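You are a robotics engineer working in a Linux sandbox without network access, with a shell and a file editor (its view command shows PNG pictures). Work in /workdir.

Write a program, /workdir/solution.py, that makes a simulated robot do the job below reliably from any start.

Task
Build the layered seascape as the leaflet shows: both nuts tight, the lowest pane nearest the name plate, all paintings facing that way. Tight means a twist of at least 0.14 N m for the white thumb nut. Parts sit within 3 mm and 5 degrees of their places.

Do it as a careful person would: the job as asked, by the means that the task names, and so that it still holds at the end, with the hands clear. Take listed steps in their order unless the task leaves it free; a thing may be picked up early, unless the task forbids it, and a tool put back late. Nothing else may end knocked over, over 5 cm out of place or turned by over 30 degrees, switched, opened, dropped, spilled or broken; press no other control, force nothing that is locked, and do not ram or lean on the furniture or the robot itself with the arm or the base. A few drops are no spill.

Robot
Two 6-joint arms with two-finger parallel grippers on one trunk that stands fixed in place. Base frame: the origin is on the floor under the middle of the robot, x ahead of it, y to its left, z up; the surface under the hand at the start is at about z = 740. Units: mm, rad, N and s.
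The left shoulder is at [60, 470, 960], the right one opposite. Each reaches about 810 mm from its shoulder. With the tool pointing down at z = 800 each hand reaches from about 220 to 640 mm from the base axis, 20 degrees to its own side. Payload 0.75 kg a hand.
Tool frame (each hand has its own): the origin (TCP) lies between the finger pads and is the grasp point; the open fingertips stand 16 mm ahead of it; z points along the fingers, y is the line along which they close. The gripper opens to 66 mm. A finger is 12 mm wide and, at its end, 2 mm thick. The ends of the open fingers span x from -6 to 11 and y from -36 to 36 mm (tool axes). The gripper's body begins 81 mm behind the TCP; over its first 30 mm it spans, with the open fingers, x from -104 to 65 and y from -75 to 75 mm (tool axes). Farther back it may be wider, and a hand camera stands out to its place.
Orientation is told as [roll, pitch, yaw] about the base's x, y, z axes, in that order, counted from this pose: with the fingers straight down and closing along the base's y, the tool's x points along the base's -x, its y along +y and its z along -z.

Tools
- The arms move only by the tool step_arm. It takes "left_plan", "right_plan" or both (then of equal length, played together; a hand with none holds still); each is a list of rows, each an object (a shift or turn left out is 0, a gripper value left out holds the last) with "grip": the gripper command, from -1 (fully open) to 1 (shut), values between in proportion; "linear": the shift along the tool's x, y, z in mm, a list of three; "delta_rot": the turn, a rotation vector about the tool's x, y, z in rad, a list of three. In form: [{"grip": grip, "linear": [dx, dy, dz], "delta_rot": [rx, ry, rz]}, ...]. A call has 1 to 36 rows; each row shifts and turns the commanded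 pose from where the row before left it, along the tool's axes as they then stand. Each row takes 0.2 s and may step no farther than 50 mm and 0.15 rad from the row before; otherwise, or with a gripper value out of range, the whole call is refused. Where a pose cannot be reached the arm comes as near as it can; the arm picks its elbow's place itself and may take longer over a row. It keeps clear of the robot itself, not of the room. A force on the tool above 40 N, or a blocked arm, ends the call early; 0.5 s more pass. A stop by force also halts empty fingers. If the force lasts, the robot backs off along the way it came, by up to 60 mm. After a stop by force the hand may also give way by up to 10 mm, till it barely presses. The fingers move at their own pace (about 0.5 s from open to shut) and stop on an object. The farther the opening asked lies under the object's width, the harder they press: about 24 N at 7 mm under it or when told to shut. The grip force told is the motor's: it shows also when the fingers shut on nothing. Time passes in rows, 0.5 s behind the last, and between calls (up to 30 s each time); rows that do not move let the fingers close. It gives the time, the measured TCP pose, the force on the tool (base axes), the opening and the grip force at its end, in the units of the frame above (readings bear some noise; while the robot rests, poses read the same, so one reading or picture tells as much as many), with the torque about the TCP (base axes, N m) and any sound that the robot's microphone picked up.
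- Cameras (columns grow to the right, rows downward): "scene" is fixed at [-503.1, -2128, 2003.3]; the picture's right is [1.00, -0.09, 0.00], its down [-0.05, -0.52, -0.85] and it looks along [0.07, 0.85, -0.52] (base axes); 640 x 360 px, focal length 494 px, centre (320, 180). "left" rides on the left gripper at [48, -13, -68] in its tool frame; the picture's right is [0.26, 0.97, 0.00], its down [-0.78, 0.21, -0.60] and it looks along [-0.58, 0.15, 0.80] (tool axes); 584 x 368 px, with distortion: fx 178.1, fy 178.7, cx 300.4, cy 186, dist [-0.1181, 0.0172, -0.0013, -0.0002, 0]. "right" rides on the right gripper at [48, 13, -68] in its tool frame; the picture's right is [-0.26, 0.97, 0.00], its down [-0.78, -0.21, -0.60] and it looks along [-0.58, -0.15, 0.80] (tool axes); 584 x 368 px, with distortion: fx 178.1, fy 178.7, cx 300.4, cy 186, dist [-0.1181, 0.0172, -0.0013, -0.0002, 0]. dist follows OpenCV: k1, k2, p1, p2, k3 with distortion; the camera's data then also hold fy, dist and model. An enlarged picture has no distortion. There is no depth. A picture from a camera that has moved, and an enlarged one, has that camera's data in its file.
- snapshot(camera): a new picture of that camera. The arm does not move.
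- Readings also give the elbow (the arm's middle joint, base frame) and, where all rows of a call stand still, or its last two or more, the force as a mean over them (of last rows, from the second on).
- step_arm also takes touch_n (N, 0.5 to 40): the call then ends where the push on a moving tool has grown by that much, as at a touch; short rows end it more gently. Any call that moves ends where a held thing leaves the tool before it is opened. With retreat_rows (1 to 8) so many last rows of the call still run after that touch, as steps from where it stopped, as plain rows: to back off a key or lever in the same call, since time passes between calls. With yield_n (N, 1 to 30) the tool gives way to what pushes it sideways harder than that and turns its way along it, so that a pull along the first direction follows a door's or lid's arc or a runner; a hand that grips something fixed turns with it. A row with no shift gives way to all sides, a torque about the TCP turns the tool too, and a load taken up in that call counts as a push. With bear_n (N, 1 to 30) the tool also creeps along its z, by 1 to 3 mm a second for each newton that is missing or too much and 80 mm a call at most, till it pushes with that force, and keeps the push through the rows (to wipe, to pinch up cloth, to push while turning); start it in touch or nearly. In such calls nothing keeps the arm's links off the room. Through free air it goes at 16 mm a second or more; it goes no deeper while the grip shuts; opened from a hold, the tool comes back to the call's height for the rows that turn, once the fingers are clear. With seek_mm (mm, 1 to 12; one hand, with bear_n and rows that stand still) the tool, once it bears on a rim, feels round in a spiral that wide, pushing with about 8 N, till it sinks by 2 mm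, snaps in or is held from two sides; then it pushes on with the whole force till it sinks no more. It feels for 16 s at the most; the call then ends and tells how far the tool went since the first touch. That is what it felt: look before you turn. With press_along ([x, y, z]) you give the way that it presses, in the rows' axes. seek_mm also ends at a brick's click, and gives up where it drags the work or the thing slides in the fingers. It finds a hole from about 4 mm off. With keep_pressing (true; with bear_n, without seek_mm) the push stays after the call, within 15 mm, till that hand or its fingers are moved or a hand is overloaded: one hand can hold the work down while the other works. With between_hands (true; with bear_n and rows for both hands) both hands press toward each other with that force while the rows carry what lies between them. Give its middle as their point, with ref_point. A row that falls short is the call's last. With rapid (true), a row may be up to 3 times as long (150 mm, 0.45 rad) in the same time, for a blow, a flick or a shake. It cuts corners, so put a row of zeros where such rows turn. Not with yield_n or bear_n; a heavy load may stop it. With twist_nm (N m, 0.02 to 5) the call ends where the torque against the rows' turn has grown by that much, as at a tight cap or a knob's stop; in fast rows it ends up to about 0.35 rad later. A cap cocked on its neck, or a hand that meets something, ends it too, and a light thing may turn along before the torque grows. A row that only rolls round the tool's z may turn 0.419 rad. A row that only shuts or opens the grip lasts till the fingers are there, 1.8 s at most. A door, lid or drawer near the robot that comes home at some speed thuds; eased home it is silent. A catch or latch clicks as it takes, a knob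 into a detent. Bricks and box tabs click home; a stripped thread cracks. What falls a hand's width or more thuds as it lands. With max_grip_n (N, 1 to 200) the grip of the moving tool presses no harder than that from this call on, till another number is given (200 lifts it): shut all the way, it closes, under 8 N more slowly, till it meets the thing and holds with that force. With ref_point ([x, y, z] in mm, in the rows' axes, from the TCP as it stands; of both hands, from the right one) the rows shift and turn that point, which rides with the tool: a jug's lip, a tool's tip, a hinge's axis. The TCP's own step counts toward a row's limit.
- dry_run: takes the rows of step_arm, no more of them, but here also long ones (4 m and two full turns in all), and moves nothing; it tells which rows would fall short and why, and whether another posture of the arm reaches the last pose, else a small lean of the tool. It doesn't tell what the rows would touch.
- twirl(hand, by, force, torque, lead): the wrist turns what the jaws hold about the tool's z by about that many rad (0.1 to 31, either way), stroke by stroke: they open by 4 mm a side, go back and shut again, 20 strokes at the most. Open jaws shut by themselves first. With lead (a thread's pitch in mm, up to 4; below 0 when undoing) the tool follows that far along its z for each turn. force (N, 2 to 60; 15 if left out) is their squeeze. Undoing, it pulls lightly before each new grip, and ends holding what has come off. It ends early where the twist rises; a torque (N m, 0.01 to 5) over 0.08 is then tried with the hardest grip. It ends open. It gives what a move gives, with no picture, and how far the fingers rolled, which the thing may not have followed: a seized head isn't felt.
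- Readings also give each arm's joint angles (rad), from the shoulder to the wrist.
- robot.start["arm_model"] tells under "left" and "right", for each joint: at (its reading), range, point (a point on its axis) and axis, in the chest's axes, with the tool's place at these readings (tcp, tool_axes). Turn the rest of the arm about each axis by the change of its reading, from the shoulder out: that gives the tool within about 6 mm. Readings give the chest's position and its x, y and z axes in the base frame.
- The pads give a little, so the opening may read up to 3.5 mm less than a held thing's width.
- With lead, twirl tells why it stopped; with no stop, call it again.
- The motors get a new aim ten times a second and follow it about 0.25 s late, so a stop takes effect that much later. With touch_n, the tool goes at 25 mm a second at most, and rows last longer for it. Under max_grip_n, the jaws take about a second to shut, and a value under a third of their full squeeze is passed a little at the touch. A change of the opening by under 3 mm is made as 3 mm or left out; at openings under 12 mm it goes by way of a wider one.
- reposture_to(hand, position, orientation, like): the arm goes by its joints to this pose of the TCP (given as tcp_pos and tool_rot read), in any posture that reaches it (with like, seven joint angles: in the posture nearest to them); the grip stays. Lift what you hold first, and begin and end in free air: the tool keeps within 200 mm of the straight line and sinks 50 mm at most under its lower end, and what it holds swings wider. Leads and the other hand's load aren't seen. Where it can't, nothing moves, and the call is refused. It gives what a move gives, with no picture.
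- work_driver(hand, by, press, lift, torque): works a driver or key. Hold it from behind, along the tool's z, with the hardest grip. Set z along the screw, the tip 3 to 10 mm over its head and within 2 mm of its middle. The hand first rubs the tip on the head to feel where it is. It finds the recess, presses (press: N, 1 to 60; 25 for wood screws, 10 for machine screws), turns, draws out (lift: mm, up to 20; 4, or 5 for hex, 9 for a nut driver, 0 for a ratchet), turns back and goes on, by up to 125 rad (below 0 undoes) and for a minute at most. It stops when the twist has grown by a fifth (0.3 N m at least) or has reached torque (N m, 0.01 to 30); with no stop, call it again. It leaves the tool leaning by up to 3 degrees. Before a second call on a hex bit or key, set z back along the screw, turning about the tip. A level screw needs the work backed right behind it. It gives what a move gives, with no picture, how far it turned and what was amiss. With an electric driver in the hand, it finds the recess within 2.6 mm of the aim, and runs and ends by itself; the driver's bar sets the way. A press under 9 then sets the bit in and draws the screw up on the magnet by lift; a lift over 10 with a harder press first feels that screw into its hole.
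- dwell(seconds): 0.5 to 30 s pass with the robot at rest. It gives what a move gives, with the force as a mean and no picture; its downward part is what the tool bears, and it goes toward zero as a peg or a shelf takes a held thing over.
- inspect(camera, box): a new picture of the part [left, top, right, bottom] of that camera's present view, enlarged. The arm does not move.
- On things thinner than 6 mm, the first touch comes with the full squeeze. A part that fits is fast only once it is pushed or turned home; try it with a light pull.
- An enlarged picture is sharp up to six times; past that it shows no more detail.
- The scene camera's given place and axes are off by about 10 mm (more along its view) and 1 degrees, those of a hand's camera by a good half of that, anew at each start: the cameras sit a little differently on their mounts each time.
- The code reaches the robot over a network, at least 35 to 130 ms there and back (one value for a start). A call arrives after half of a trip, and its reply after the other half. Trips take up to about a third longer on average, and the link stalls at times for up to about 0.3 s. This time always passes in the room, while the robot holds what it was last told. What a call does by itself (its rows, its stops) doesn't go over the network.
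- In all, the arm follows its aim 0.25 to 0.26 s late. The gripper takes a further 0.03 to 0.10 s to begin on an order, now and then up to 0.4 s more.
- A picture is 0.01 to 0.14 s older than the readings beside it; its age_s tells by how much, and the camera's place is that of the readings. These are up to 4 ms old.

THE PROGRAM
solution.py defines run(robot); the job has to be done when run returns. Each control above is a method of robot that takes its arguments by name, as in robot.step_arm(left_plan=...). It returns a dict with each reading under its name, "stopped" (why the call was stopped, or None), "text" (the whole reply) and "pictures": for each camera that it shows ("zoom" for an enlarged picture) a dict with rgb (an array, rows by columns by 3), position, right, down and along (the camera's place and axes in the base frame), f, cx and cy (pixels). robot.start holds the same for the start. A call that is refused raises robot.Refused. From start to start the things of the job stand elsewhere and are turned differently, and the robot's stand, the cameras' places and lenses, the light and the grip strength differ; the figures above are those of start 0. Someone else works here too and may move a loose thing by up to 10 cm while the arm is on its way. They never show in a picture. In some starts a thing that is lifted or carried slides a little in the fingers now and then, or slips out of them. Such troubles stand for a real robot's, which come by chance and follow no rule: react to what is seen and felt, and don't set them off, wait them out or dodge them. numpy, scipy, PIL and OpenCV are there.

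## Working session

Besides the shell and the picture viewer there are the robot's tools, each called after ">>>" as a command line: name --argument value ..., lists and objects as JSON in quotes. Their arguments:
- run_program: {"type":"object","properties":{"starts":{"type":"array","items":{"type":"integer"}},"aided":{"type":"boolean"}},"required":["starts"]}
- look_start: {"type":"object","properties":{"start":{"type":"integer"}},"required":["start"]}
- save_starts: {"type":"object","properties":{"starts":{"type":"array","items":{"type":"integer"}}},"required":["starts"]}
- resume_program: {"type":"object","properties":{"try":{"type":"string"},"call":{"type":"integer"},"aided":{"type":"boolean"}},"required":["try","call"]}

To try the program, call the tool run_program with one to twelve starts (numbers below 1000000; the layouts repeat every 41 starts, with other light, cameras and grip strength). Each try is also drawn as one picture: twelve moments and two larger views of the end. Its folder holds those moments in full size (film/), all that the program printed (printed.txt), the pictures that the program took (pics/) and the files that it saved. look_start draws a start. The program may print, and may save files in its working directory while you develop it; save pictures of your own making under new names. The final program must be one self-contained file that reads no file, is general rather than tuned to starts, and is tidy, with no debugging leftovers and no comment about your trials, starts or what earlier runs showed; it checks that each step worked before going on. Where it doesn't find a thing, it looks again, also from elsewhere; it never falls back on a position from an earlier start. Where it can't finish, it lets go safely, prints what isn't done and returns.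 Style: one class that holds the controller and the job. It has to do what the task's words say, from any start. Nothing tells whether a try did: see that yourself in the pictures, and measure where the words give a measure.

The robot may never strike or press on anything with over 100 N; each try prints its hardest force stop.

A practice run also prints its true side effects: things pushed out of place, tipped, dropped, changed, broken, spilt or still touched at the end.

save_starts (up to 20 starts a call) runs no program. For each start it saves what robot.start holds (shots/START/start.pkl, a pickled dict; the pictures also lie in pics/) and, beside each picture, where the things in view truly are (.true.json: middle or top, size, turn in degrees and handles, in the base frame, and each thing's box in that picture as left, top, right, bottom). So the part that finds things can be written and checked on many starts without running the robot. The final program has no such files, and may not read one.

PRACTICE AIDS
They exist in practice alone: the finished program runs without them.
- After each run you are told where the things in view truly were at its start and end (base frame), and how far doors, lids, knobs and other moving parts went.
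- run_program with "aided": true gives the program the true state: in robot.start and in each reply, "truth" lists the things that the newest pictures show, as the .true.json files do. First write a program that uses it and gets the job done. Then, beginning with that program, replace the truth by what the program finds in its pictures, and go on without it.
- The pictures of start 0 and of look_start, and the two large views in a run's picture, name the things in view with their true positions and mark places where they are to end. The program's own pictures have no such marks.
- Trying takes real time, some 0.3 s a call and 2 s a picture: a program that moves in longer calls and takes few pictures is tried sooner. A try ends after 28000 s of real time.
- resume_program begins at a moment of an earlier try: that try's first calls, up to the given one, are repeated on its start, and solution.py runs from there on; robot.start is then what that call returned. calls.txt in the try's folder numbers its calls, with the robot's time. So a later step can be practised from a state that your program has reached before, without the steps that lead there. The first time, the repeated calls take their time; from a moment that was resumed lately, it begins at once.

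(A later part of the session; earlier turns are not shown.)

```bash
cd /workdir && cat src/d_motion.py src/f_plan.py
```

```text
    # ------------------------------------------------------------ motion

    def lag(self, hand, q, way):
        """How far the aim must lead each joint, against its weight and its friction."""
        weight, trim = weight_torques(hand, q), self.arms[hand].trim
        friction = JOINT_FRICTION + 0.00155 * abs(weight) * [0, 1, 0, 0, 0, 0]
        return weight * JOINT_GIVE + way * friction + (trim[0] * (1 - way) + trim[1] * (1 + way)) / 2

    def aim_for(self, hand, q, way):
        return np.clip(q + self.lag(hand, q, way), AIM_LOW, AIM_HIGH)

    def sync(self, hand):
        """Sets the aim outright, in free air; rows only tell how it changes."""
        arm = self.arms[hand]
        aim = self.aim_for(hand, arm.q, 0)
        M = forward(hand, aim) @ DOWN
        try:
            reply = self.call("reposture_to", hand=hand, position=M[:3, 3].tolist(),
                              orientation=Rotation.from_matrix(M[:3, :3]).as_euler("xyz").tolist(),
                              like=list(self.reply[hand + "_joint angles"]))
        except self.robot.Refused:
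            return
        arm.aim, arm.way, arm.synced = aim, np.zeros(6), not reply["stopped"]

    def play(self, hand, rows, aim):
        """Plays rows that end at this aim. False after a stop or a shortfall, which leave the arm where it is."""
        arm = self.arms[hand]
        arm.aim = aim
        for first in range(0, len(rows), 36):
            reply = self.call("step_arm", **{hand + "_plan": rows[first:first + 36]})
            short = "out of reach" in reply["text"]
            if short:
                arm.failed.append(forward(hand, aim))
            if short or reply["stopped"]:
                arm.aim, arm.way, arm.synced = self.aim_for(hand, arm.q, 0), np.zeros(6), False
            if arm.held is not None and not self.holding(hand, arm.held):
                raise LookupError(f"the {arm.held.name} has left the fingers")
            if short or reply["stopped"]:
                return False
        return True

    def drive(self, hand, path, pace=1.0, free=True, grip=None, swings=None):
        """Moves through these joint readings. In free air, learns from where the arm comes to rest.

        swings are turns of the wrist's joints that are laid over the last stretch.
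        """
        arm = self.arms[hand]
        q, aims = arm.q, [arm.aim]
        for target in path:
            way = np.where(abs(target - q) > WORTH_TURNING, np.sign(target - q), arm.way)
            if (way != arm.way)[1:3].any():
                aims.append(self.aim_for(hand, q, way))
            aims.append(self.aim_for(hand, target, way))
            q, arm.way = target, way
        if swings is not None:
            arm.way[3:] = 0
            shares = np.minimum(np.linspace(0.1, 1.3, len(swings)), 1)[:, None]
            aims[-1:] = (aims[-2] + shares * (self.aim_for(hand, q, arm.way) - aims[-2])
                         + swings + np.sign(swings.round(4)) * JOINT_FRICTION)
        rows = [row for a, b in itertools.pairwise(aims) for row in rows_between(hand, a, b, pace)]
        if grip is not None:
            rows[0]["grip"] = grip
        arrived = self.play(hand, rows + [{}], aims[-1])
        if arrived and free:
            learnt = np.where([arm.way <= 0, arm.way > 0], 0.3, 0.1) * np.clip(q - arm.q, -0.02, 0.02)
            arm.trim = np.clip(arm.trim + learnt, -0.02, 0.02)
        return arrived

    def glide(self, hand, poses, **options):
        """Moves the tool through these poses, straight from each to the next."""
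        path = np.vstack([line(a, b) for a, b in itertools.pairwise([self.tool(hand), *poses])])
        return self.drive(hand, self.joints(hand, path), **options)

    def lower(self, hand, goal, sway=(0, 0)):
        """A short step that may meet something; false if the tool stays above the goal.

        The wrist meanwhile sways the held thing in shrinking loops, so far along and across itself.
        """
        if any(sway):
            wrist, thing = carry(goal, -200 * Z), goal @ self.arms[hand].held.pose
            angles = np.arange(18) * pi / 2
            loops = np.c_[np.cos(angles), np.sin(angles)] * sway * np.r_[np.linspace(1.1, 0.3, 17), 0][:, None]
            lever = thing[:3, 3] - wrist
            turns = np.cross(lever, loops @ thing[:3, :2].T) / (lever @ lever)
            swings = backward(hand, pose(turns, wrist) @ move(-wrist) @ goal) - backward(hand, goal)
            arrived = self.drive(hand, self.joints(hand, goal[None]), free=False, swings=swings)
        else:
            arrived = self.glide(hand, [goal], pace=0.3, free=False)
        return arrived and (self.tool(hand) - goal)[2, 3] < 3.5

    def obstacles(self, *skip):
        """Points on all things that stand on the table or the base, but these."""
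        return np.vstack([np.empty((0, 3))] + [
            carry(self.frame(thing), thing.shape.cloud) for thing in self.things
            if self.known(thing) and not isinstance(thing.carrier, str) and not any(thing is s for s in skip)])

    def around(self, hand):
        """Points on everything that this hand must not touch on its way."""
        other = self.arms[OTHER[hand]]
        load = [] if other.held is None else [carry(other.held.pose, other.held.shape.cloud)]
        return np.vstack([self.obstacles(), carry(self.tool(OTHER[hand]), np.vstack([HAND_CLOUD] + load))])

    def ground(self, points):
        """Height of the felt, the table or the robot's stand under these points, or of what may lie far out."""
        if not self.known(self.board):
            return FLOOR + 130 + 0 * points[..., 0]
        beyond = (abs(carry(inv(self.frame(self.board)), points)[..., :2]) - [275, 380]).max(-1)
        table = np.where(beyond < 0, FLOOR, TABLE + np.clip((beyond - 40) / 5, 0, 60))
        return np.where(points[..., 0] < 182, 862, table)

    def clearance(self, tools, opening, points, load=None):
        """Least gap round a hand at each of these poses; load holds the corners of what it carries."""
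        solids = hand_solids(opening) + ([] if load is None else [load])
        corners = carry(tools, np.vstack(solids))
        gaps = (corners[..., 2] - self.ground(corners)).min(1) + 5
        hulls = [planes_of(corners).astype(np.float32) for corners in solids]
        for number, tool in enumerate(tools):
            local = carry(inv(tool), points).astype(np.float32)
            local = local[(abs(local[:, :2]) < 160).all(1) & (local[:, 2] < 170)]
            for planes in hulls:
                gaps[number] = (planes[:, :3] @ local.T + planes[:, 3:]).max(0).min(initial=gaps[number])
        return gaps

    def travel(self, hand, goal, grip=None):
        """Goes to a pose in free air, over whatever is in the way."""
        if not self.arms[hand].synced:
            self.sync(hand)
        held = self.arms[hand].held
        load = None if held is None else carry(held.pose, held.shape.corners)
        opening = self.opening(hand) if grip is None else max(self.opening(hand), 33 * (1 - grip))
        start, points, best = self.tool(hand), self.around(hand), (-np.inf, None)
        for rise in (None, 0, 25, 50, 80, 110, 150, 200):
            if rise is None:
                path = self.joints(hand, np.array([goal]))
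            else:
                top = max(start[2, 3], goal[2, 3]) + rise
                up, down = (within_reach(hand, move((top - M[2, 3]) * Z) @ M) for M in (start, goal))
                path = self.joints(hand, np.vstack([line(start, up, 60), [down], line(down, goal, 60)]))
            dense = np.vstack([np.linspace(a, b, 2 + int(abs(b - a).max() / 0.04))
                               for a, b in itertools.pairwise([self.arms[hand].q, *path])])
            gaps = self.clearance(self.tool(hand, dense), opening, points, load)
            moved = np.r_[0, np.cumsum(norm(np.diff(self.tool(hand, dense)[:, :3, 3], axis=0), axis=1))]
            wanted = np.minimum(18, np.minimum(gaps[0] + 0.1 * moved, gaps[-1] + 0.1 * (moved[-1] - moved)) - 2)
            if (gaps - wanted).min() > best[0]:
                best = (gaps - wanted).min(), path
            if best[0] >= 0:
                break
        return self.drive(hand, best[1], pace=1.0 if held is None else 0.8, grip=grip)

    def withdraw(self, hand):
        """Takes the hand out of the other one's way."""
        rest = flat(300, 330 * SIDE[hand], 0, 1000) @ DOWN
        if norm(self.tool(hand)[:3, 3] - rest[:3, 3]) > 30:
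            self.travel(hand, rest)

    def grip(self, hand, opening):
        """Sets the opening; 0 is the full squeeze."""
        self.play(hand, [{"grip": grip_for(opening)}], self.arms[hand].aim)

    def roll(self, hand, goal, opening=None, pace=1.0):
        """Turns the last joint alone to this roll. Before a new opening, the other joints are set at rest."""
        arm = self.arms[hand]
        aim, rows = arm.aim, []
        if opening is not None:
            aim, arm.way = self.aim_for(hand, arm.q, 0), np.zeros(6)
            rows = rows_between(hand, arm.aim, aim) + [{"grip": grip_for(opening)}]
        angle = goal + SIDE[hand] * aim[5]
        count = int(abs(angle) / 0.41 / pace) + 1
        rows += [{"delta_rot": [0, 0, angle / count]}] * count
        return self.play(hand, rows, np.r_[aim[:5], -SIDE[hand] * goal])

    def roll_at(self, hand, M):
        """How far the last joint is rolled with the tool at M."""
        return -SIDE[hand] * self.joints(hand, M)[5]

    def twist_felt(self, hand):
        """The torque against a clockwise roll."""
        return -reading_pose(self.reply, hand)[:3, 2] @ self.reply[hand + "_moment"]

    def wound_back(self, hand, M):
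        """The turn about the upright that leaves a tool at M a full stroke to roll."""
        return spin(Z, STROKE + self.roll_at(hand, M))

    def lookout(self, target, distance, toward, points):
        """An empty hand and a pose, clear of the points, from which its camera sees the target about that way."""
        leans = radians([[x, y, 0] for x in range(-60, 61, 12) for y in range(-60, 61, 12) if np.hypot(x, y) < 65])
        turns = (pose(leans)[:, None] @ spin(Z, np.arange(12) * pi / 6) @ DOWN).reshape(-1, 4, 4)
        turns, ranges = np.tile(turns, (3, 1, 1)), np.repeat([1, 1.3, 1.7], len(turns))
        rays = carry(turns, CLEAR_RAY)
        eyes = target - distance * ranges[:, None] * rays
        blocked = np.zeros(len(eyes), bool)
        for thing in filter(self.known, self.things):
            back = inv(self.frame(thing))
            blocked |= hidden(thing.shape.outer, carry(back, target), carry(back, eyes)) & ~hidden(
                thing.shape.outer, carry(back, target), carry(back, target - rays))
        options = []
        for hand, arm in self.arms.items():
            tools = move(eyes - carry(turns, arm.wide.mount[:3, 3])) @ turns
            cost = (self.effort(hand, tools) + 0.4 * norm(backward(hand, tools) - arm.q, axis=1) + 3 * ranges
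                    + 6 * norm(rays - toward / norm(toward), axis=1) + np.where(blocked, np.inf, 0))
            for batch in np.argsort(cost)[:600].reshape(-1, 20) if arm.held is None else ():
                free = batch[np.isfinite(cost[batch]) & (self.clearance(tools[batch], 66, points) > 20)]
                if len(free):
                    options.append((cost[free[0]], hand, tools[free[0]]))
                    break
        return min(options, key=lambda option: option[0])[1:] if options else None

    def view_from(self, target, distance, toward=-Z, points=None):
        """Takes the camera of an empty hand to where it sees this point, and gives its picture."""
        found = self.lookout(target, distance, toward, self.obstacles())
        if found is None:
            return None
        hand, tool = found
        self.make_room(hand, tool)
        self.travel(hand, tool, grip=-1)
        return self.photograph(hand, points)

    def make_room(self, hand, tool):
        """Withdraws the other hand if it is near this one's way."""
        other = self.tool(OTHER[hand])[:3, 3]
        if min(SIDE[hand] * (M[1, 3] - other[1]) for M in (tool, self.tool(hand))) < 300:
            self.withdraw(OTHER[hand])

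    # ------------------------------------------------------------ planning

    def effort(self, hand, M):
        """How awkward a pose is for the arm; infinite where it can't be reached."""
        q, length = backward(hand, M) - self.state[self.arms[hand].block[ZEROS]], stretch(hand, M)
        spare = np.minimum(q - JOINT_LOW, JOINT_HIGH - q).min(-1)
        cost = (np.maximum(length - 560, 0) / 20) ** 2 + (np.maximum(0.3 - spare, 0) / 0.17) ** 2
        for tool in self.arms[hand].failed:
            cost = cost + 5 * np.exp(-(((M - tool) / [0.4, 0.4, 0.4, 50]) ** 2).sum((-2, -1)))
        return np.where((length < REACH) & (spare > 0) & (M[..., 0, 3] > 215), cost, np.inf)

    def efforts(self, hand, thing, poses):
        """How awkward each grasp of the thing is at each of these poses."""
        tools = poses[:, None] @ thing.grasps
        tilt = np.arccos(np.clip(-tools[..., 2, 2], -1, 1))
        pinch = carry(thing.grasps, PINCH)
        cost = (np.maximum(self.effort(hand, tools), self.effort(hand, move(HOVER * Z) @ tools)) + (tilt / 0.8) ** 2
                + 20 * abs(tools[..., 2, 1]) - 0.5 * tools[..., 2, 0]
                + (norm(pinch[:, :2], axis=1) / 30) ** 2 + (pinch[:, 2] - pinch[:, 2].min()) / 3)
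        return np.where(tilt < 1.05, cost, np.inf)

    def hindrance(self, thing, tool, points):
        """The cost of what stands round a grasp, and the opening for it: where room is short, the fingers open less."""
        tools = move(np.outer([0, 15, HOVER], Z)) @ tool
        narrow, wide = cramp(self.clearance(tools, thing.width + SPREAD / 2, points).min()), np.inf
        if narrow < np.inf:
            wide = cramp(self.clearance(tools, thing.width + SPREAD, points).min())
        return (wide, thing.width + SPREAD) if wide <= narrow else (narrow, thing.width + SPREAD / 2)

    def plan(self, thing, goals=None, extra=0, skip=()):
        """The best hand, grasp, opening and goal to take the thing, and in one go to one of these poses, if any."""
        start = self.frame(thing)
        costs = {hand: self.efforts(hand, thing, start[None]) + extra
                 + (0 if goals is None else self.efforts(hand, thing, goals)) for hand in SIDE}
        here, there = self.obstacles(*skip), self.obstacles(thing, *skip)
        best = Record(cost=np.inf)
        for least, hand, number in sorted((least, hand, number) for hand in SIDE
                                          for number, least in enumerate(costs[hand].min(0))):
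            if least >= best.cost:
                break
            grasp = thing.grasps[number]
            hindrance, opening = self.hindrance(thing, start @ grasp, here)
            cost = costs[hand][:, number] + hindrance
            for goal in np.argsort(cost)[:40]:
                if cost[goal] < best.cost and goals is not None:
                    tools = move(np.outer([10, 25, 45], Z)) @ goals[goal] @ grasp
                    cost[goal] += cramp(self.clearance(tools, thing.width + SPREAD, there).min())
                if cost[goal] < best.cost:
                    best = Record(hand=hand, grasp=grasp, opening=opening, goal=goal, cost=cost[goal])
        return best

    def onward(self, thing, poses, goals, extra=0):
        """For each pose, the least effort of taking the thing from there to one of the goals."""
        return np.min([(self.efforts(hand, thing, poses) + (self.efforts(hand, thing, goals) + extra).min(0)).min(1)
                       for hand in SIDE], axis=0)

    def free_places(self, thing, avoid):
        """Poses on the felt where the thing can stand, and how much room it has at each."""
        x, y, yaw = (a.ravel() for a in np.meshgrid(np.arange(-250, 50, 40), np.arange(-340, 341, 40),
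                                                    np.arange(0, 2 * pi, pi / 6 if thing.kind != "nut" else pi / 2)))
        local = flat(x, y, yaw, 0)
        local = local[(abs(carry(local, thing.shape.corners)[..., :2]) < [268, 372]).all((1, 2))]
        poses = self.frame(self.board) @ local
        outline = carry(poses, np.unique(cloud(thing.shape.corners, 12) * [1, 1, 0], axis=0))[..., :2]
        room = KDTree(np.vstack([self.obstacles(thing), avoid])[:, :2]).query(outline)[0].min(1)
        return poses[room > 20], room[room > 20]

    def relay(self, thing, goals, extra, avoid):
        """A plan that takes the thing to a free place, from where it is easily taken on to one of the goals."""
        poses, room = self.free_places(thing, avoid)
        far = 30 + norm((poses - goals[0])[:, :2, 3], axis=1) / 20
        later = np.minimum(self.onward(thing, poses, goals, extra), far) + (30 / room) ** 2
        for _ in range(10):
            plan = self.plan(thing, poses, later[:, None])
            if plan.cost == np.inf:
                break
            plan.place = poses[plan.goal]
            rest, thing.pose = thing.pose, plan.place
            hindered = min(self.plan(thing, goals, extra).cost, far[plan.goal]) - later[plan.goal]
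            thing.pose = rest
            if hindered < 1.5:
                break
            later[norm((poses - plan.place)[:, :3, 3], axis=1) < 1] += hindered
        return plan

    def way_home(self):
        """The base's poses from now till the hands reach its studs and slots from above."""
        def places(front, side):
            x, y = (a.ravel() for a in np.meshgrid(np.arange(front, -65, 15), np.arange(-side, side + 1, 15)))
            poses = np.vstack([way[-1:], self.frame(self.board) @ flat(x, y, 0, 0)])
            return poses, norm((poses - way[-1])[:, :2, 3], axis=1) / 100 + 1.5 * (np.arange(len(poses)) > 0)

        def spinning(thing, at):
            return np.min([(self.efforts(hand, thing, at) + upright_only(thing)).min(1) for hand in SIDE], axis=0)

        way = [self.base.pose]
        if abs(wrap(yaw_of(way[0]) - yaw_of(self.frame(self.board)))) > 0.35:
            poses, cost = places(-150, 60)
            way.append(poses[1 + np.argmin((cost + spinning(self.base, poses))[1:])])
        poses, cost = places(-178, 75)
        for nut, side in zip(self.nuts, (1, -1)):
            cost += 2 * np.minimum(spinning(nut, poses @ nut_seats(side)[0]), 60)
        for number, pane in enumerate(self.panes):
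            if pane.carrier is not self.base:
                cost += 0.5 * np.minimum(self.onward(pane, poses @ pane_seat(number), self.frame(pane)[None]), 60)
        return way + [poses[np.argmin(cost)]]
```

```bash
cd /workdir && cat src/e_find.py; cat src/a_geom.py
```

```text
    # ------------------------------------------------------------ finding things

    def top_view(self, views, height):
        """Log colours of the plane at this height as seen from above, and where they are known."""
        points = np.dstack([GRID, np.full(GRID.shape[:2], height)])
        layers, weights = [], []
        for view in views:
            camera, lens = self.camera(view), self.lens(view)
            local = carry(inv(camera), points)
            coarse = local[1::3, 1::3]
            shown = in_sight(view, coarse.reshape(-1, 3), lens, self.blockers(view, None))
            shown = cv2.resize(shown.reshape(coarse.shape[:2]).astype(np.uint8), GRID.shape[1::-1])
            feather = np.clip(cv2.distanceTransform(shown, cv2.DIST_L2, 3) / 6 - 0.3, 0, 1)
            steep = (camera[2, 3] - height) / norm(local, axis=2)
            weights.append(feather * steep ** 8 * (steep > 0.4))
            layers.append(np.log(sample(view.image, project(view, local, lens)) + 10))
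        layers, weights = np.array(layers), np.array(weights)[..., None]
        total = weights.sum(0) + 1e-9
        rough = (layers * weights).sum(0) / total
        for layer, weight in zip(layers, weights[..., 0]):
            if (weight > 0.05).any():
                layer -= np.median((layer - rough)[weight > 0.05], axis=0)
        return (layers * weights).sum(0) / total, total[..., 0] > 1e-4

    def match(self, thing, views, poses, shift, yaw):
        """Takes the thing to be at whichever of these poses the pictures bear out best, if any."""
        former, best = thing.pose, (0, None)
        for M in poses:
            thing.pose = M
            fits = [self.sight(view, thing.shape, lambda _: M, self.blockers(view, thing), resting(M, shift, yaw))
                    for view in views]
            fits = [fit for fit in fits if fit is not None and fit.size >= thing.least_size]
            support, size = sum(fit.share * fit.size for fit in fits), sum(fit.size for fit in fits)
            if support > (thing.least_share + 0.1) * size and support - 0.6 * size > best[0]:
                best = support - 0.6 * size, M
        if best[1] is None:
            thing.pose = former
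            return False
        self.put(thing, None, best[1], resting(best[1], 1.5 * shift, yaw))
        return any([self.see(view, thing) for view in views])

    def survey(self):
        """Pictures of the whole table from high up, in postures that also tell the arms' errors."""
        views = []
        for hand in SIDE:
            self.withdraw(hand)
        for hand, side in SIDE.items():
            if self.arms[hand].held is None:
                for x, y, z, yaw, ahead, out in SURVEY:
                    lean = radians([out * side, -ahead, 0])
                    self.travel(hand, pose(lean, (x, y * side, z)) @ spin(Z, radians(yaw * side)) @ DOWN, grip=-1)
                    views.append(self.photograph(hand))
                self.see_fingers(*views[-len(SURVEY):])
                self.withdraw(hand)
        return views

    def find_base(self, views):
        """Finds the base, but for a half turn."""
        spots = []
        for view in views:
            logs, known = self.top_view([view], FLOOR + DECK)
            spots += [(*spot, view) for spot in patches(np.clip(warmth(logs), 0, 1), known, (165, 165), 22,
                                                        radians(np.arange(0, 90, 15)), 1)]
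        spots.sort(key=lambda spot: -spot[0])
        for _, x, y, yaw, view in spots:
            if self.match(self.base, [view], flat(x, y, yaw + np.arange(4) * pi / 2), 8, 0.12):
                if sum(bool(self.see(spot[-1], self.base)) for spot in spots if spot[-1] is not view) >= 2:
                    return True
        self.base.pose = None
        return False

    def find_name_plate(self):
        """Turns the base's frame so that the name plate is toward its -x."""
        y, z = np.meshgrid(np.linspace(-1, 1, 15), np.linspace(5, 11, 4))
        patch = np.stack([np.full(y.size, -92), y.ravel(), z.ravel()], 1)
        for turn in sorted((0, pi), key=lambda turn: -np.cos(yaw_of(self.base.pose) + turn)) * 2:
            face = self.base.pose @ spin(Z, turn)
            view = self.view_from(carry(face, (-92, 0, 12)), 170, face[:3, 0] - Z)
            if view is None or not self.see(view, self.base, resting(self.base.pose, 2, 0.01)):
                continue
            tones = []
            for points in (patch * [1, 26, 1], patch * [1, 25, 1] + 62 * np.outer(np.sign(y), Y)):
                local = carry(inv(self.camera(view)) @ self.base.pose @ spin(Z, turn), points)
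                local = local[in_sight(view, local, self.lens(view), self.blockers(view, None))]
                if len(local) > 15:
                    colours = sample(view.image, project(view, local, self.lens(view))[None])
                    tones.append(np.median(warmth(np.log(colours + 10))))
            if len(tones) == 2 and tones[1] > 0.25 and not 0.45 < tones[0] / tones[1] < 0.7:
                half = spin(Z, turn + pi * (tones[0] > 0.6 * tones[1]))
                self.base.pose = self.base.pose @ half
                self.cov[self.base.block] = adjoint(half) @ self.cov[self.base.block]
                self.cov[:, self.base.block] = self.cov[:, self.base.block] @ adjoint(half).T
                return
        raise RuntimeError("the name plate can't be seen")

    def find_board(self, views):
        logs, known = self.top_view(views, FLOOR + 4)
        M = find_board(warmth(logs), known)
        self.put(self.board, None, M, resting(M, 4, 0.015))
        self.put(self.leaflet, self.board, LEAFLET_ON_BOARD, 0)
        for pane, (x, y) in zip(self.panes, HOLDERS):
            self.put(pane, self.board, flat(x, y, -pi / 2, 0), IN_HOLDER)
        return sum(bool(self.see(view, self.board)) for view in views) >= 3

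    def spots(self, thing, views):
        """Where the pictures show something like this thing, on the table or else on the base: x, y, yaw, height."""
        points = np.dstack([GRID, 0 * GRID[..., 0]])
        local = carry(inv(self.frame(self.board)), points)
        on_table = (local[..., 0] > -305) & (abs(local[..., 1]) < np.where(local[..., 0] < 50, 480, 405))
        on_base = (abs(carry(inv(self.base.pose), points)[..., :2]) < 115).all(2)
        size = np.ptp(thing.shape.corners, axis=0)[:2] - 4
        yaws = radians([0, 45] if thing.kind == "nut" else np.arange(0, 180, 6))
        twins = [self.frame(other)[:2, 3] for other in self.things
                 if other is not thing and other.name == thing.name and self.known(other)]
        for height, area, least, count in ((0, on_table, 0.05, 5), (DECK, on_base, 0.2, 2),
                                           (DECK + RAIL_HEIGHT, on_base, 0.2, 2)):
            logs, known = self.top_view(views, FLOOR + height + 12)
            known = cv2.erode((known & area).astype(np.uint8), np.ones((5, 5))) > 0
            for contrast, x, y, yaw in patches(thing.feature(logs), known, size, 3 + size[1] / 3.5, yaws, count):
                if contrast > least and all(norm(twin - (x, y)) > 20 for twin in twins):
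                    yield x, y, yaw, FLOOR + height

    def examine(self, thing, x, y, yaw, height):
        """Looks at a spot from near by; true if the thing lies there, in any way."""
        corners = thing.shape.corners
        middle, length = thing.shape.middle, np.ptp(corners, axis=0).max()
        spot = np.array([x, y, height])
        view = self.view_from(spot + 12 * Z, 170 + length / 4, points=spot + box(-1, 1, -1, 1, 0, 0) * (35 + length / 4))
        heights = {height} if height > FLOOR else set(np.minimum(self.ground(spot + box(-6, 6, -6, 6, 0, 0)), FLOOR))
        poses = []
        for roll, height in itertools.product(range(4), heights):
            rest = spin(X, roll * pi / 2) @ move(-middle)
            rest = move(-carry(rest, corners)[:, 2].min() * Z) @ rest
            turns = (0, pi) if thing.kind != "nut" else np.arange(12) * pi / 6 if roll == 1 else (0,)
            poses += [flat(x, y, yaw + turn, height) @ rest for turn in turns]
        return view is not None and self.match(thing, [view], poses, 5, 0.1)

    def search(self, thing, views):
        """Finds a thing that lies on the table: in these pictures, or else in new ones of all the table."""
        for _ in range(3):
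            thing.pose = None
            if thing is self.base:
                if self.find_base(views):
                    return self.find_name_plate()
            elif views and any(self.examine(thing, *spot) for spot in self.spots(thing, views)):
                return
            views = self.survey()
        raise RuntimeError(f"the {thing.name} can't be found")

    def locate(self, thing):
        """Looks from several sides at the place where a thing is missed, and then searches for it."""
        last = self.frame(thing)
        top = np.r_[carry(last, thing.shape.middle)[:2], carry(last, thing.shape.cloud)[:, 2].max()]
        views = []
        for way in (X, Y, -Y, -X):
            view = self.view_from(top, 250, way - 2.5 * Z)
            if view is None:
                continue
            views.append(view)
            if thing.carrier is None:
                if self.check(view, thing) or self.match(thing, views, [last], 6, 0.08):
                    return
            elif self.check(view, thing.carrier) and self.see(view, thing, ASKEW):
                return
        if thing.kind == "pane":
            raise RuntimeError(f"the {thing.name} can't be found")
        self.search(thing, views)
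"""Builds the layered seascape: light bar, rails, thumb nuts, then the panes.

The hand cameras fit edge models of the parts. One Kalman filter holds the
errors of both arms and the poses of all parts, so that every picture also
calibrates the arm that took it. Units are mm and rad; poses are 4 x 4
matrices, and the geometry helpers work on stacks of them.
"""
import contextlib
import functools
import itertools
from types import SimpleNamespace as Record

import cv2
import numpy as np
from numpy import degrees, pi, radians
from numpy.linalg import inv, norm
from scipy.spatial import ConvexHull, KDTree
from scipy.spatial.transform import Rotation

X, Y, Z = np.eye(3)
SIDE = {"left": 1, "right": -1}
OTHER = {"left": "right", "right": "left"}
DOWN = np.diag([-1.0, 1, -1, 1])            # the tool at roll = pitch = yaw = 0
FLOOR = 750.0                               # top of the felt board
TABLE = 740.0


# ---------------------------------------------------------------- geometry

def pose(turn=(0, 0, 0), shift=(0, 0, 0)):
    """The pose with this rotation vector and this position."""
    turn, shift = np.broadcast_arrays(np.asarray(turn, float), np.asarray(shift, float))
    M = np.zeros(turn.shape[:-1] + (4, 4))
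    M[..., :3, :3] = Rotation.from_rotvec(turn.reshape(-1, 3).copy()).as_matrix().reshape(turn.shape + (3,))
    M[..., :3, 3], M[..., 3, 3] = shift, 1
    return M


def spin(axis, angle):
    return pose(np.multiply.outer(angle, axis))


def move(shift):
    return pose(shift=shift)


def twist(M):
    """Rotation vector and position of a pose, as six numbers."""
    turn = Rotation.from_matrix(M[..., :3, :3].reshape(-1, 3, 3)).as_rotvec()
    return np.concatenate([turn.reshape(M.shape[:-2] + (3,)), M[..., :3, 3]], -1)


def untwist(t):
    return pose(t[..., :3], t[..., 3:])


def adjoint(M):
    """Turns a small twist about the frame M into one about the frame that M is given in."""
    turn = M[:3, :3]
    return np.block([[turn, np.zeros((3, 3))], [np.cross(M[:3, 3], turn, axis=0), turn]])


def carry(M, points):
    """Points moved by a pose."""
    return np.asarray(points, float) @ np.swapaxes(M[..., :3, :3], -1, -2) + (
        M[..., None, :3, 3] if np.ndim(points) > 1 else M[..., :3, 3])


def yaw_of(M):
    return np.arctan2(M[..., 1, 0], M[..., 0, 0])


def wrap(angle):
    return (angle + pi) % (2 * pi) - pi


def flat(x, y, yaw, z=FLOOR):
    """The pose of a thing that stands upright."""
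    return pose(np.multiply.outer(yaw, Z), np.stack(np.broadcast_arrays(x, y, z), -1))


def line(a, b, step=20):
    """Poses from just after a to b, along a straight line."""
    way = twist(inv(a) @ b)
    count = 1 + int(max(norm(way[3:]), 150 * norm(way[:3])) / step)
    return a @ untwist(np.outer(np.arange(1, count + 1) / count, way))


def reading_pose(reply, hand):
    turn = Rotation.from_euler("xyz", reply[hand + "_tool_rot"]).as_rotvec()
    return pose(turn, reply[hand + "_tcp_pos"]) @ DOWN


# ---------------------------------------------------------------- the arms

AIM_LOW = np.array([-3.04, -1.8, 0.25, -3.04, 0.05, -3.04])
AIM_HIGH = np.array([3.04, 1.215, 3.09, 3.04, 2.19, 3.04])
JOINT_LOW = np.array([-2.0, -1.7, 0.2, -3.0, 0.3, -3.0])            # what plans keep to
JOINT_HIGH = np.array([2.6, 1.19, 2.9, 3.0, 2.16, 3.0])
JOINT_FRICTION = np.array([2.5, 8.0, 7.5, 2.6, 4.5, 3.0]) / 1000
JOINT_GIVE = np.array([0, -3.1, -1.7, -10.0, -6.0, 0]) / 1000       # rad per N m of weight
WORTH_TURNING = np.array([0.7, 2.5, 2.0, 1.5, 1.5, 1.5]) / 1000     # least move for which a joint reverses
REACH = 598.0                               # shoulder to wrist
UPPER_ARM = np.array([59.55, 0, 300])


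def shoulder(hand):
    return np.array([60.0, 470 * SIDE[hand], 960])


def links(hand, q):
    """The frames of the six joints, and last that of the tool."""
    axes = (-SIDE[hand] * Z, Y, Y) + (-SIDE[hand] * Z, Y, -SIDE[hand] * Z)
    steps = (shoulder(hand), 0 * Z, UPPER_ARM, 300 * Z, 0 * Z, 0 * Z)
    frames = [np.eye(4)]
    for k, (axis, step) in enumerate(zip(axes, steps)):
        frames.append(frames[-1] @ pose(np.multiply.outer(q[..., k], axis), step))
    return frames[1:] + [frames[-1] @ move(200 * Z)], axes


def forward(hand, q):
    return links(hand, q)[0][-1]


def stretch(hand, M):
    """Distance from the shoulder to the wrist."""
    return norm(M[..., :3, 3] - 200 * M[..., :3, 2] - shoulder(hand), axis=-1)


def backward(hand, M):
    """Joint angles for a tool pose, elbow up."""
    wrist = M[..., :3, 3] - 200 * M[..., :3, 2] - shoulder(hand)
    upper, crook = norm(UPPER_ARM), np.arctan2(UPPER_ARM[0], UPPER_ARM[2])
    bend = np.arccos(np.clip((norm(wrist, axis=-1) ** 2 - upper ** 2 - 9e4) / (600 * upper), -1, 1))
    bearing = np.arctan2(wrist[..., 1], wrist[..., 0])
    slope = (np.arctan2(norm(wrist[..., :2], axis=-1), wrist[..., 2])
             - np.arctan2(300 * np.sin(bend), upper + 300 * np.cos(bend)))
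    W = spin(Y, -slope - bend) @ spin(Z, -bearing) @ M
    side = SIDE[hand]
    return np.stack([-side * bearing, slope - crook, bend + crook,
                     -side * np.arctan2(W[..., 1, 2], W[..., 0, 2]),
                     np.arccos(np.clip(W[..., 2, 2], -1, 1)),
                     -side * np.arctan2(W[..., 2, 1], -W[..., 2, 0])], -1)


def weight_torques(hand, q):
    """Torque (N m) of the arm's own weight about each joint."""
    frames, axes = links(hand, q)
    masses = ((1, 0.8, UPPER_ARM * 0.6), (2, 0.7, 170 * Z), (5, 0.9, 90 * Z))
    total = np.zeros(np.shape(q))
    for link, mass, centre in masses:
        point = carry(frames[link], centre)
        for k in range(1, min(link, 4) + 1):
            lever = np.cross(point - frames[k][..., :3, 3], -9.8e-3 * mass * Z)
            total[..., k] += ((frames[k][..., :3, :3] @ axes[k]) * lever).sum(-1)
    return total


def within_reach(hand, M):
    """The pose, drawn level toward the shoulder as far as the arm's length asks."""
    wrist = M[:3, 3] - 200 * M[:3, 2] - shoulder(hand)
    share = np.sqrt(max(REACH ** 2 - wrist[2] ** 2, 0)) / norm(wrist[:2])
    return move(min(share - 1, 0) * wrist * [1, 1, 0]) @ M


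def rows_between(hand, a, b, pace=1.0):
    """Rows of step_arm that take the aim from one set of joint angles to another."""
    poses = forward(hand, np.linspace(a, b, 9))
    steps = twist(inv(poses[:-1]) @ poses[1:])
    size = max(norm(steps[:, :3], axis=1).max() / 0.14, norm(steps[:, 3:], axis=1).max() / 46) * 8
    poses = forward(hand, np.linspace(a, b, int(size / pace) + 2))
    return [{"delta_rot": step[:3].tolist(), "linear": step[3:].tolist()}
            for step in twist(inv(poses[:-1]) @ poses[1:])]


def grip_for(opening):
    return float(np.clip(1 - opening / 33, -1, 1))
```

```bash
cd /workdir && cat src/b_shapes.py
```

```text
# ---------------------------------------------------------------- shapes

def box(x0, x1, y0, y1, z0, z1):
    return np.array(list(itertools.product((x0, x1), (y0, y1), (z0, z1))), float)


def rod(x, y, *rings, sides=16):
    """A solid of revolution from its (radius, height) rings."""
    angles = np.arange(sides) * 2 * pi / sides
    return np.array([[x + r * np.cos(a), y + r * np.sin(a), z] for r, z in rings for a in angles])


def planes_of(corners):
    planes = ConvexHull(corners).equations
    return planes[np.unique(np.round(planes, 4) + 0.0, axis=0, return_index=True)[1]]


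def edge_samples(a, b, left, right, step):
    """Rows of point, stretch of edge, and the normals on its two sides."""
    count = max(1, round(norm(b - a) / step))
    return [np.r_[a + (b - a) * (k + 0.5) / count, (b - a) / count, left, right] for k in range(count)]


def model(solids, marks=(), step=2.5, coarse=None):
    """The edges of a union of convex solids, and of marks drawn on level faces.

    The coarse boxes stand for the shape where it hides or hinders something.
    """
    hulls = [planes_of(corners) for corners in solids]
    rows, owner = [], []
    for number, corners in enumerate(solids):
        hull = ConvexHull(corners)
        normals = hull.equations[:, :3]
        for face, corner in itertools.product(range(len(normals)), range(3)):
            beside = hull.neighbors[face, corner]
            if beside > face and normals[face] @ normals[beside] < 0.9999:
                ends = corners[np.delete(hull.simplices[face], corner)]
                rows += edge_samples(*ends, normals[face], normals[beside], step)
        owner += [number] * (len(rows) - len(owner))
    rows, owner = np.array(rows), np.array(owner)
    angles = (np.arange(24)[:, None] + 0.37) * pi / 12
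    across = np.cross(rows[:, 3:6] / norm(rows[:, 3:6], axis=1)[:, None], rows[:, 6:9])
    probes = rows[:, None, :3] + 0.1 * (np.cos(angles) * rows[:, None, 6:9] + np.sin(angles) * across[:, None])
    inside = np.array([(probes @ h[:, :3].T + h[:, 3] < 1e-6).all(2) for h in hulls])
    filled = inside.any(0).sum(1)
    joint = filled > inside[owner, np.arange(len(rows))].sum(1)
    rows[joint, 6:] = 0
    rows = list(rows[~joint | ((filled != 12) & (filled < 23))])
    for outline in marks:
        for a, b in zip(outline, np.roll(outline, -1, 0)):
            rows += edge_samples(a, b, Z, Z, step)
    rows = np.array(rows)
    bend = (rows[:, 6:9] * rows[:, 9:]).sum(1)
    coarse = coarse or [np.vstack(solids)]
    return Record(points=rows[:, :3], along=rows[:, 3:6], left=rows[:, 6:9], right=rows[:, 9:],
                  smooth=(bend > 0.9) & (bend < 0.9999), hulls=hulls,
                  corners=coarse[0], middle=(coarse[0].min(0) + coarse[0].max(0)) / 2,
                  outer=[planes_of(c) for c in coarse], cloud=np.vstack([cloud(c, 2.4 * step) for c in coarse]))


def joined(shape, part, M):
    """The shape with a part fixed to it at M."""
    turn, back = M[:3, :3].T, inv(M)
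    rows = dict(points=carry(M, part.points), cloud=carry(M, part.cloud), smooth=part.smooth,
                along=part.along @ turn, left=part.left @ turn, right=part.right @ turn)
    more = {name: np.concatenate([getattr(shape, name), values]) for name, values in rows.items()}
    for name in ("hulls", "outer"):
        more[name] = getattr(shape, name) + [planes @ back for planes in getattr(part, name)]
    return Record(**{**vars(shape), **more})


def cloud(corners, step):
    """Points all over the faces of a box."""
    low, high = corners.min(0), corners.max(0)
    grid = np.array(list(itertools.product(*(np.linspace(a, b, 2 + int((b - a) / step)) for a, b in zip(low, high)))))
    return grid[((grid == low) | (grid == high)).any(1)]


def hidden(hulls, eye, points):
    """Which points lie behind one of these convex solids."""
    rays = points - eye
    length = norm(rays, axis=1)
    result = np.zeros(len(points), bool)
    for planes in hulls:
        slope = rays @ planes[:, :3].T / length[:, None]
        meet = -(planes[:, :3] @ eye + planes[:, 3] + 0.05) / np.where(abs(slope) < 1e-9, 1e-9, slope)
        leave = np.minimum(np.where(slope >= 0, meet, np.inf).min(1), length - 0.4)
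        result |= np.where(slope < 0, meet, 0).max(1) < leave
    return result


DECK = 22.0                                 # top of the base
CHANNEL_FLOOR = 13.2
PIN_Y = 71.6
STUD_TOP = 56.0
RAIL_HOLE_Y = 6.0
RAIL_HEIGHT = 26.0
NOTCH_FLOOR = 9.0
PITCH = 22.0                                # from notch to notch
PANES = {"sand": 50, "surf": 62, "wave": 74, "boat": 86, "lighthouse": 98, "hill": 110, "sunset": 122}
HOLDERS = [(-200, -275), (-215, 275), (-90, -275), (-130, 275), (-45, 275), (25, -295), (47, 295)]


def base_model():
    """The base, which stands on low feet; its name plate is on the face toward -x."""
    solids, pins = [box(-92, 92, -92, 92, 2.8, CHANNEL_FLOOR)], []
    for s in (1, -1):
        solids += [box(-92, 92, 11.7 * s, 92 * s, CHANNEL_FLOOR, DECK),
                   box(75.8 * s, 92 * s, -11.7, 11.7, CHANNEL_FLOOR, DECK)]
        pins += [rod(x, PIN_Y * s, (3, DECK), (3, DECK + 12.6), (1.9, DECK + 14.2)) for x in (-66, 66)]
        pins.append(rod(0, PIN_Y * s, (2.7, DECK), (2.7, STUD_TOP - 0.8), (1.9, STUD_TOP)))
    return model(solids + pins, coarse=[box(-92, 92, -92, 92, 0, DECK)] + pins)


def rail_model():
    """A rail; its notches open toward -y."""
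    solids = [box(-86, 86, -4.9, 17, 0, RAIL_HEIGHT), box(-86, 86, -16.5, -4.9, 0, NOTCH_FLOOR)]
    tooth = [(8, NOTCH_FLOOR), (8, RAIL_HEIGHT - 4.1), (6.2, RAIL_HEIGHT + 0.06)]
    for middle in (np.arange(8) - 3.5) * PITCH:
        solids.append(np.array([[middle + x * s, y, z] for x, z in tooth for s in (1, -1) for y in (-16.5, -4.9)]))
    return model(solids, [rod(x, RAIL_HOLE_Y, (3.5, RAIL_HEIGHT)) for x in (-66, 0, 66)])


def bar_model():
    lamp = np.array([[-3.2, -3.7, 16], [3.2, -3.7, 16], [3.2, 3.7, 16], [-3.2, 3.7, 16]])
    return model([box(-74.7, 74.7, -10.8, 10.8, 0.2, 15.4)], [lamp + 21.1 * k * X for k in range(-3, 4)],
                 coarse=[box(-75, 75, -11, 11, 0, 16)])


def nut_model():
    """A thumb nut, its open end down. Only its top has a sharp rim."""
    shape = model([rod(0, 0, (7.9, 0), (7.9, 3.1), sides=32),
                   rod(0, 0, (7.9, 3.1), (10.35, 5.3), (10.35, 16.6), (9.1, 18), sides=32)])
    shape.smooth = shape.points[:, 2] < 17.9
    return shape


def pane_model(height):
    """A pane; its painting faces -y."""
    return model([box(-60, 60, -2.5, 2.5, 0, height)])


def board_model():
    """The felt of the board with the pairs of strips that hold the panes."""
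    strips = [box(x + 3.1 * s, x + 10.9 * s, y - 35, y + 35, 0, 11.7) for x, y in HOLDERS for s in (1, -1)]
    return model([box(-273, 273, -378.5, 378.5, -0.5, 0)] + strips, step=4, coarse=strips)


def leaflet_model():
    """The leaflet on its stand; z runs up the sheet."""
    return model([box(0, 12, -210, 210, 0, 300)], step=8)


LEAFLET_ON_BOARD = pose(radians(28) * Y, 76 * X)


def finger_corners(side, opening):
    """The wedge of a finger and the bulge behind it, in the tool frame."""
    waist = [[-13.8, 3.4, -20], [12, 3.4, -20], [15.7, 19, -20], [-12, 19, -20]]
    wedge = np.vstack([box(-1, 9, 0, 1.7, 16.2, 16.2), waist])
    bulge = np.vstack([waist, box(-27, 29, 5, 31, -76, -40)])
    return [(corners + opening / 2 * Y) * [1, side, 1] for corners in (wedge, bulge)]


# The hand in the tool frame: slide, both cameras, wrist.
HAND_SOLIDS = [box(-22, 26, -77, 77, -102, -76), box(20, 66, -26, 26, -92, -64),
               box(-114, -40, -24, 24, -137, -90), box(-42, 42, -42, 42, -245, -102)]
HAND_CLOUD = np.vstack([cloud(corners, 20) for corners in HAND_SOLIDS + [box(-25, 25, -60, 60, -76, 16)]])
PINCH = np.array([3.0, 0, 9])               # where the pads bear


def hand_solids(opening):
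    return finger_corners(1, opening) + finger_corners(-1, opening) + HAND_SOLIDS


def grasps(offsets, heights, turns, leans):
    """Tool poses in a thing's frame. The jaws close level; an upright tool is near its own axis."""
    offset, height, turn, lean = (a.ravel() for a in np.meshgrid(offsets, heights, turns, radians(leans)))
    pinch = PINCH - np.outer(lean == 0, PINCH * X / 2)
    return move(np.outer(offset, X) + np.outer(height, Z)) @ spin(Z, turn) @ spin(Y, lean) @ DOWN @ move(-pinch)


def fingers_model(opening):
    """The outlines of the two fingertips."""
    shape = model([finger_corners(side, opening)[0] for side in (1, -1)], step=1.5)
    shape.smooth[:] = True
    near_tip = shape.points[:, 2] > -10
    for field in ("points", "along", "left", "right", "smooth"):
        setattr(shape, field, getattr(shape, field)[near_tip])
    return shape


# ---------------------------------------------------------------- pictures

CLEAR_RAY = np.array([-0.17, 0, 0.985])     # the middle of what a hand camera sees beside the fingers


def project(view, points, lens):
    """Pixels of points given in the camera's frame; lens holds the errors of focal length and centre."""
    xy = points[..., :2] / np.maximum(points[..., 2:], 1e-3)
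    r2 = np.minimum((xy * xy).sum(-1, keepdims=True), 25)
    k1, k2, p1, p2, k3 = view.dist
    a, b = xy[..., :1], xy[..., 1:]
    xy = xy * (1 + r2 * (k1 + r2 * (k2 + r2 * k3))) + np.concatenate(
        [2 * p1 * a * b + p2 * (r2 + 2 * a * a), p1 * (r2 + 2 * b * b) + 2 * p2 * a * b], -1)
    return (xy * (1 + lens[..., :1]) + lens[..., 1:]) * view.focal + view.centre


def sample(image, pixels):
    return cv2.remap(image, pixels[..., 0].astype(np.float32), pixels[..., 1].astype(np.float32),
                     cv2.INTER_LINEAR, borderMode=cv2.BORDER_REPLICATE)


def in_sight(view, points, lens, blockers):
    """Which points of the camera's frame the picture shows."""
    pixels = project(view, points, lens)
    shown = (points[:, 2] > 15) & (pixels > 3).all(1) & (pixels < np.array(view.image.shape[1::-1]) - 4).all(1)
    for hulls, M in blockers:
        back = inv(M)
        shown[shown] = ~hidden(hulls, back[:3, 3], carry(back, points[shown]))
    return shown


def visible_edges(view, shape, M, lens, blockers):
    """The shape's edges in the picture, and how each moves across itself with the pose and the lens."""
    eye = inv(M)[:3, 3]
    left, right = (((eye - shape.points) * normals).sum(1) >= 0 for normals in (shape.left, shape.right))
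    pick = np.flatnonzero(np.where(shape.smooth, left != right, left | right))
    pick = pick[in_sight(view, carry(M, shape.points[pick]), lens, blockers)]
    pick = pick[~hidden(shape.hulls, eye, shape.points[pick])]
    if len(pick) < 8:
        return None
    points = shape.points[pick]
    pixels = project(view, carry(M, points), lens)
    along = project(view, carry(M, points + shape.along[pick]), lens) - pixels
    length = norm(along, axis=1) + 1e-9
    normal = along[:, ::-1] * [1, -1] / length[:, None]
    nudges = np.diag([1e-5] * 3 + [1e-3] * 3 + [1e-5] * 3)
    moved = project(view, carry(M @ untwist(nudges[:, :6]), points), lens + nudges[:, None, 6:])
    return Record(pixels=pixels, normal=normal, weight=np.minimum(length, 6) / 6, pick=pick,
                  slope=((moved - pixels) * normal).sum(2).T / nudges.diagonal())


def edge_peaks(view, edges, reach):
    """Offsets and strengths of the best few picture edges across each model edge."""
    offsets = np.arange(-reach - 1.5, reach + 1.51, 0.5)
    across = edges.pixels[:, None] + offsets[:, None] * edges.normal[:, None]
    along = (edges.normal[:, ::-1] * [1, -1])[:, None]
    profile = sum(sample(view.image, across + k * along) for k in (-1.5, -0.5, 0.5, 1.5)) / 4
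    change = norm(profile[:, 4:] - profile[:, :-4], axis=2)
    before, here, after = change[:, :-2], change[:, 1:-1], change[:, 2:]
    contrast = here / (profile[:, 3:-3].mean(2) + 70)
    strength = np.where((here > before) & (here >= after), np.clip((contrast - 0.025) / view.bold, 0, 1), 0)
    offset = offsets[3:-3] + 0.25 * (before - after) / np.minimum(before - 2 * here + after, -1e-6)
    best = np.argsort(-(strength > 0).astype(float) * contrast, axis=1)[:, :3 + int(reach / 8)]
    return np.take_along_axis(offset, best, 1), np.take_along_axis(strength, best, 1)


def fit_edges(view, shape, M, lens, spread, blockers):
    """Fits a shape expected at M in the camera's frame; spread is the covariance of pose and lens.

    Gives the pose and lens found, the share of the edges that the picture
    bears out, and what the picture alone tells about the nine numbers.
    """
    rng = np.random.default_rng(0)
    prior = inv(spread)
    gone = np.zeros(9)
    for width, starts in ((1.0, 80), (0.3, 24), (0.0, 1), (0.0, 1)):
        edges = visible_edges(view, shape, M, lens, blockers)
        if edges is None:
            return None
        J = edges.slope
        doubt = width * np.percentile(np.sqrt((J @ spread * J).sum(1)), 80)
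        reach = np.clip(round(3 * doubt), 3, 50)
        offset, strength = edge_peaks(view, edges, reach)
        steps = rng.standard_normal((starts, 9)) @ np.linalg.cholesky(spread).T * width
        steps[0] = 0
        for scale in np.geomspace(np.clip(doubt / 2, 1.2, 8), 1.0, 8 if width else 3):
            miss = offset - (steps @ J.T)[:, :, None]
            pull = strength / (1 + (miss / scale) ** 2) ** 2
            miss = np.take_along_axis(miss, pull.argmax(2)[..., None], 2)[..., 0]
            pull = pull.max(2) * edges.weight / scale ** 2
            information = (pull[..., None] * J).transpose(0, 2, 1) @ J
            push = (pull * miss) @ J
            step = np.linalg.solve(information + prior, (push - (steps + gone) @ prior)[..., None])[..., 0]
            steps += step
        miss = offset - (steps @ J.T)[:, :, None]
        support = (strength * np.exp(-(miss / 1.2) ** 2)).max(2) @ edges.weight
        best = np.argmax(support - 0.5 * ((steps + gone) @ prior * (steps + gone)).sum(1))
        M, lens, gone = M @ untwist(steps[best, :6]), lens + steps[best, 6:], gone + steps[best]
    return Record(pose=M, lens=lens, share=support[0] / edges.weight.sum(), size=edges.weight.sum(),
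                  information=information[0], push=push[0] - information[0] @ step[0],
                  surprise=np.sqrt(gone @ prior @ gone))


CELL = 2.5                                  # of the top view of the table
GRID = np.stack(np.meshgrid(np.arange(170, 850, CELL), np.arange(-520, 680, CELL), indexing="ij"), -1)


def warmth(logs):
    return logs[..., 0] - logs[..., 2]


def whiteness(logs):
    return logs[..., 2] - 0.5 * abs(warmth(logs) - 0.1)


def brownness(logs):
    return 0.7 * warmth(logs) - logs[..., 1]


def patches(feature, known, size, gap, yaws, count):
    """Rectangles in a top view where the feature is higher than on all four sides: (contrast, x, y, yaw)."""
    side = int(norm(feature.shape)) + 1
    half, rim = np.array(size) / 2 / CELL, 3
    best, best_yaw = np.full(feature.shape, -9.0), np.zeros(feature.shape)
    for yaw in yaws:
        turn = cv2.getRotationMatrix2D((feature.shape[1] / 2, feature.shape[0] / 2), -degrees(yaw), 1)
        turn[:, 2] += side / 2 - np.array(feature.shape[::-1]) / 2
        layers = cv2.warpAffine(np.dstack([feature * known, known, feature ** 2 * known]).astype(np.float32),
                                turn, (side, side))
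        inner = cv2.blur(layers, tuple(int(h * 0.85) * 2 + 1 for h in half[::-1]))
        mean = inner[..., 0] / (inner[..., 1] + 1e-6)
        rough = np.sqrt(np.maximum(inner[..., 2] / (inner[..., 1] + 1e-6) - mean ** 2, 0))
        steps = []
        for axis in (0, 1):
            kernel = [rim, rim]
            kernel[axis] = int(half[1 - axis]) * 2 + 1
            strip = cv2.blur(layers[..., :2], tuple(kernel))
            for sign in (1, -1):
                beside = np.roll(strip, sign * round(half[axis] + gap / CELL + rim / 2), axis)
                steps.append((mean * beside[..., 1] - beside[..., 0]) / np.maximum(beside[..., 1], 0.5))
        score = (np.min(steps, 0) + np.mean(steps, 0) - rough) / 2 * (inner[..., 1] > 0.5)
        score = cv2.warpAffine(score, turn, feature.shape[::-1], flags=cv2.WARP_INVERSE_MAP | cv2.INTER_LINEAR)
        best_yaw[score > best], best = yaw, np.maximum(best, score)
    found = []
    for _ in range(count):
        cell = np.unravel_index(best.argmax(), best.shape)
        found.append((best[cell], *GRID[cell], best_yaw[cell]))
        best[norm(GRID - GRID[cell], axis=2) < max(size) / 4 + 12] = -9
    return found


def find_board(warm, known):
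    """Where the felt's rim and the holders best fit a top view of warmth."""
    side = np.arange(-270.0, 100, 5)
    rims = [(np.c_[side, 0 * side + 380 * s], [0, s]) for s in (1, -1)]
    rims.append((np.c_[np.full(150, -275.0), np.linspace(-375, 375, 150)], [-1, 0]))
    rims += [(np.c_[np.full(12, x - 11.0), np.linspace(y - 25, y + 25, 12)], [1, 0]) for x, y in HOLDERS]
    warmer, colder = (np.vstack([points + 6 * s * np.array(way) for points, way in rims]) for s in (1, -1))
    warm = np.where(known, np.clip(warm, -0.1, 0.6), 0.25).astype(np.float32)
    best = (-np.inf,)
    for yaw in radians(np.arange(-30, 30.1, 1.5)):
        kernel = np.zeros((401, 401), np.float32)
        for points, sign in ((warmer, 1), (colder, -1)):
            np.add.at(kernel, tuple(np.round(points @ spin(Z, yaw)[:2, :2].T / CELL + 200).astype(int).T), sign)
        score = cv2.filter2D(warm, -1, cv2.GaussianBlur(kernel, (0, 0), 1), borderType=cv2.BORDER_REPLICATE)
        best = max(best, (score.max(), *GRID[np.unravel_index(score.argmax(), score.shape)], yaw))
    return flat(*best[1:])
```

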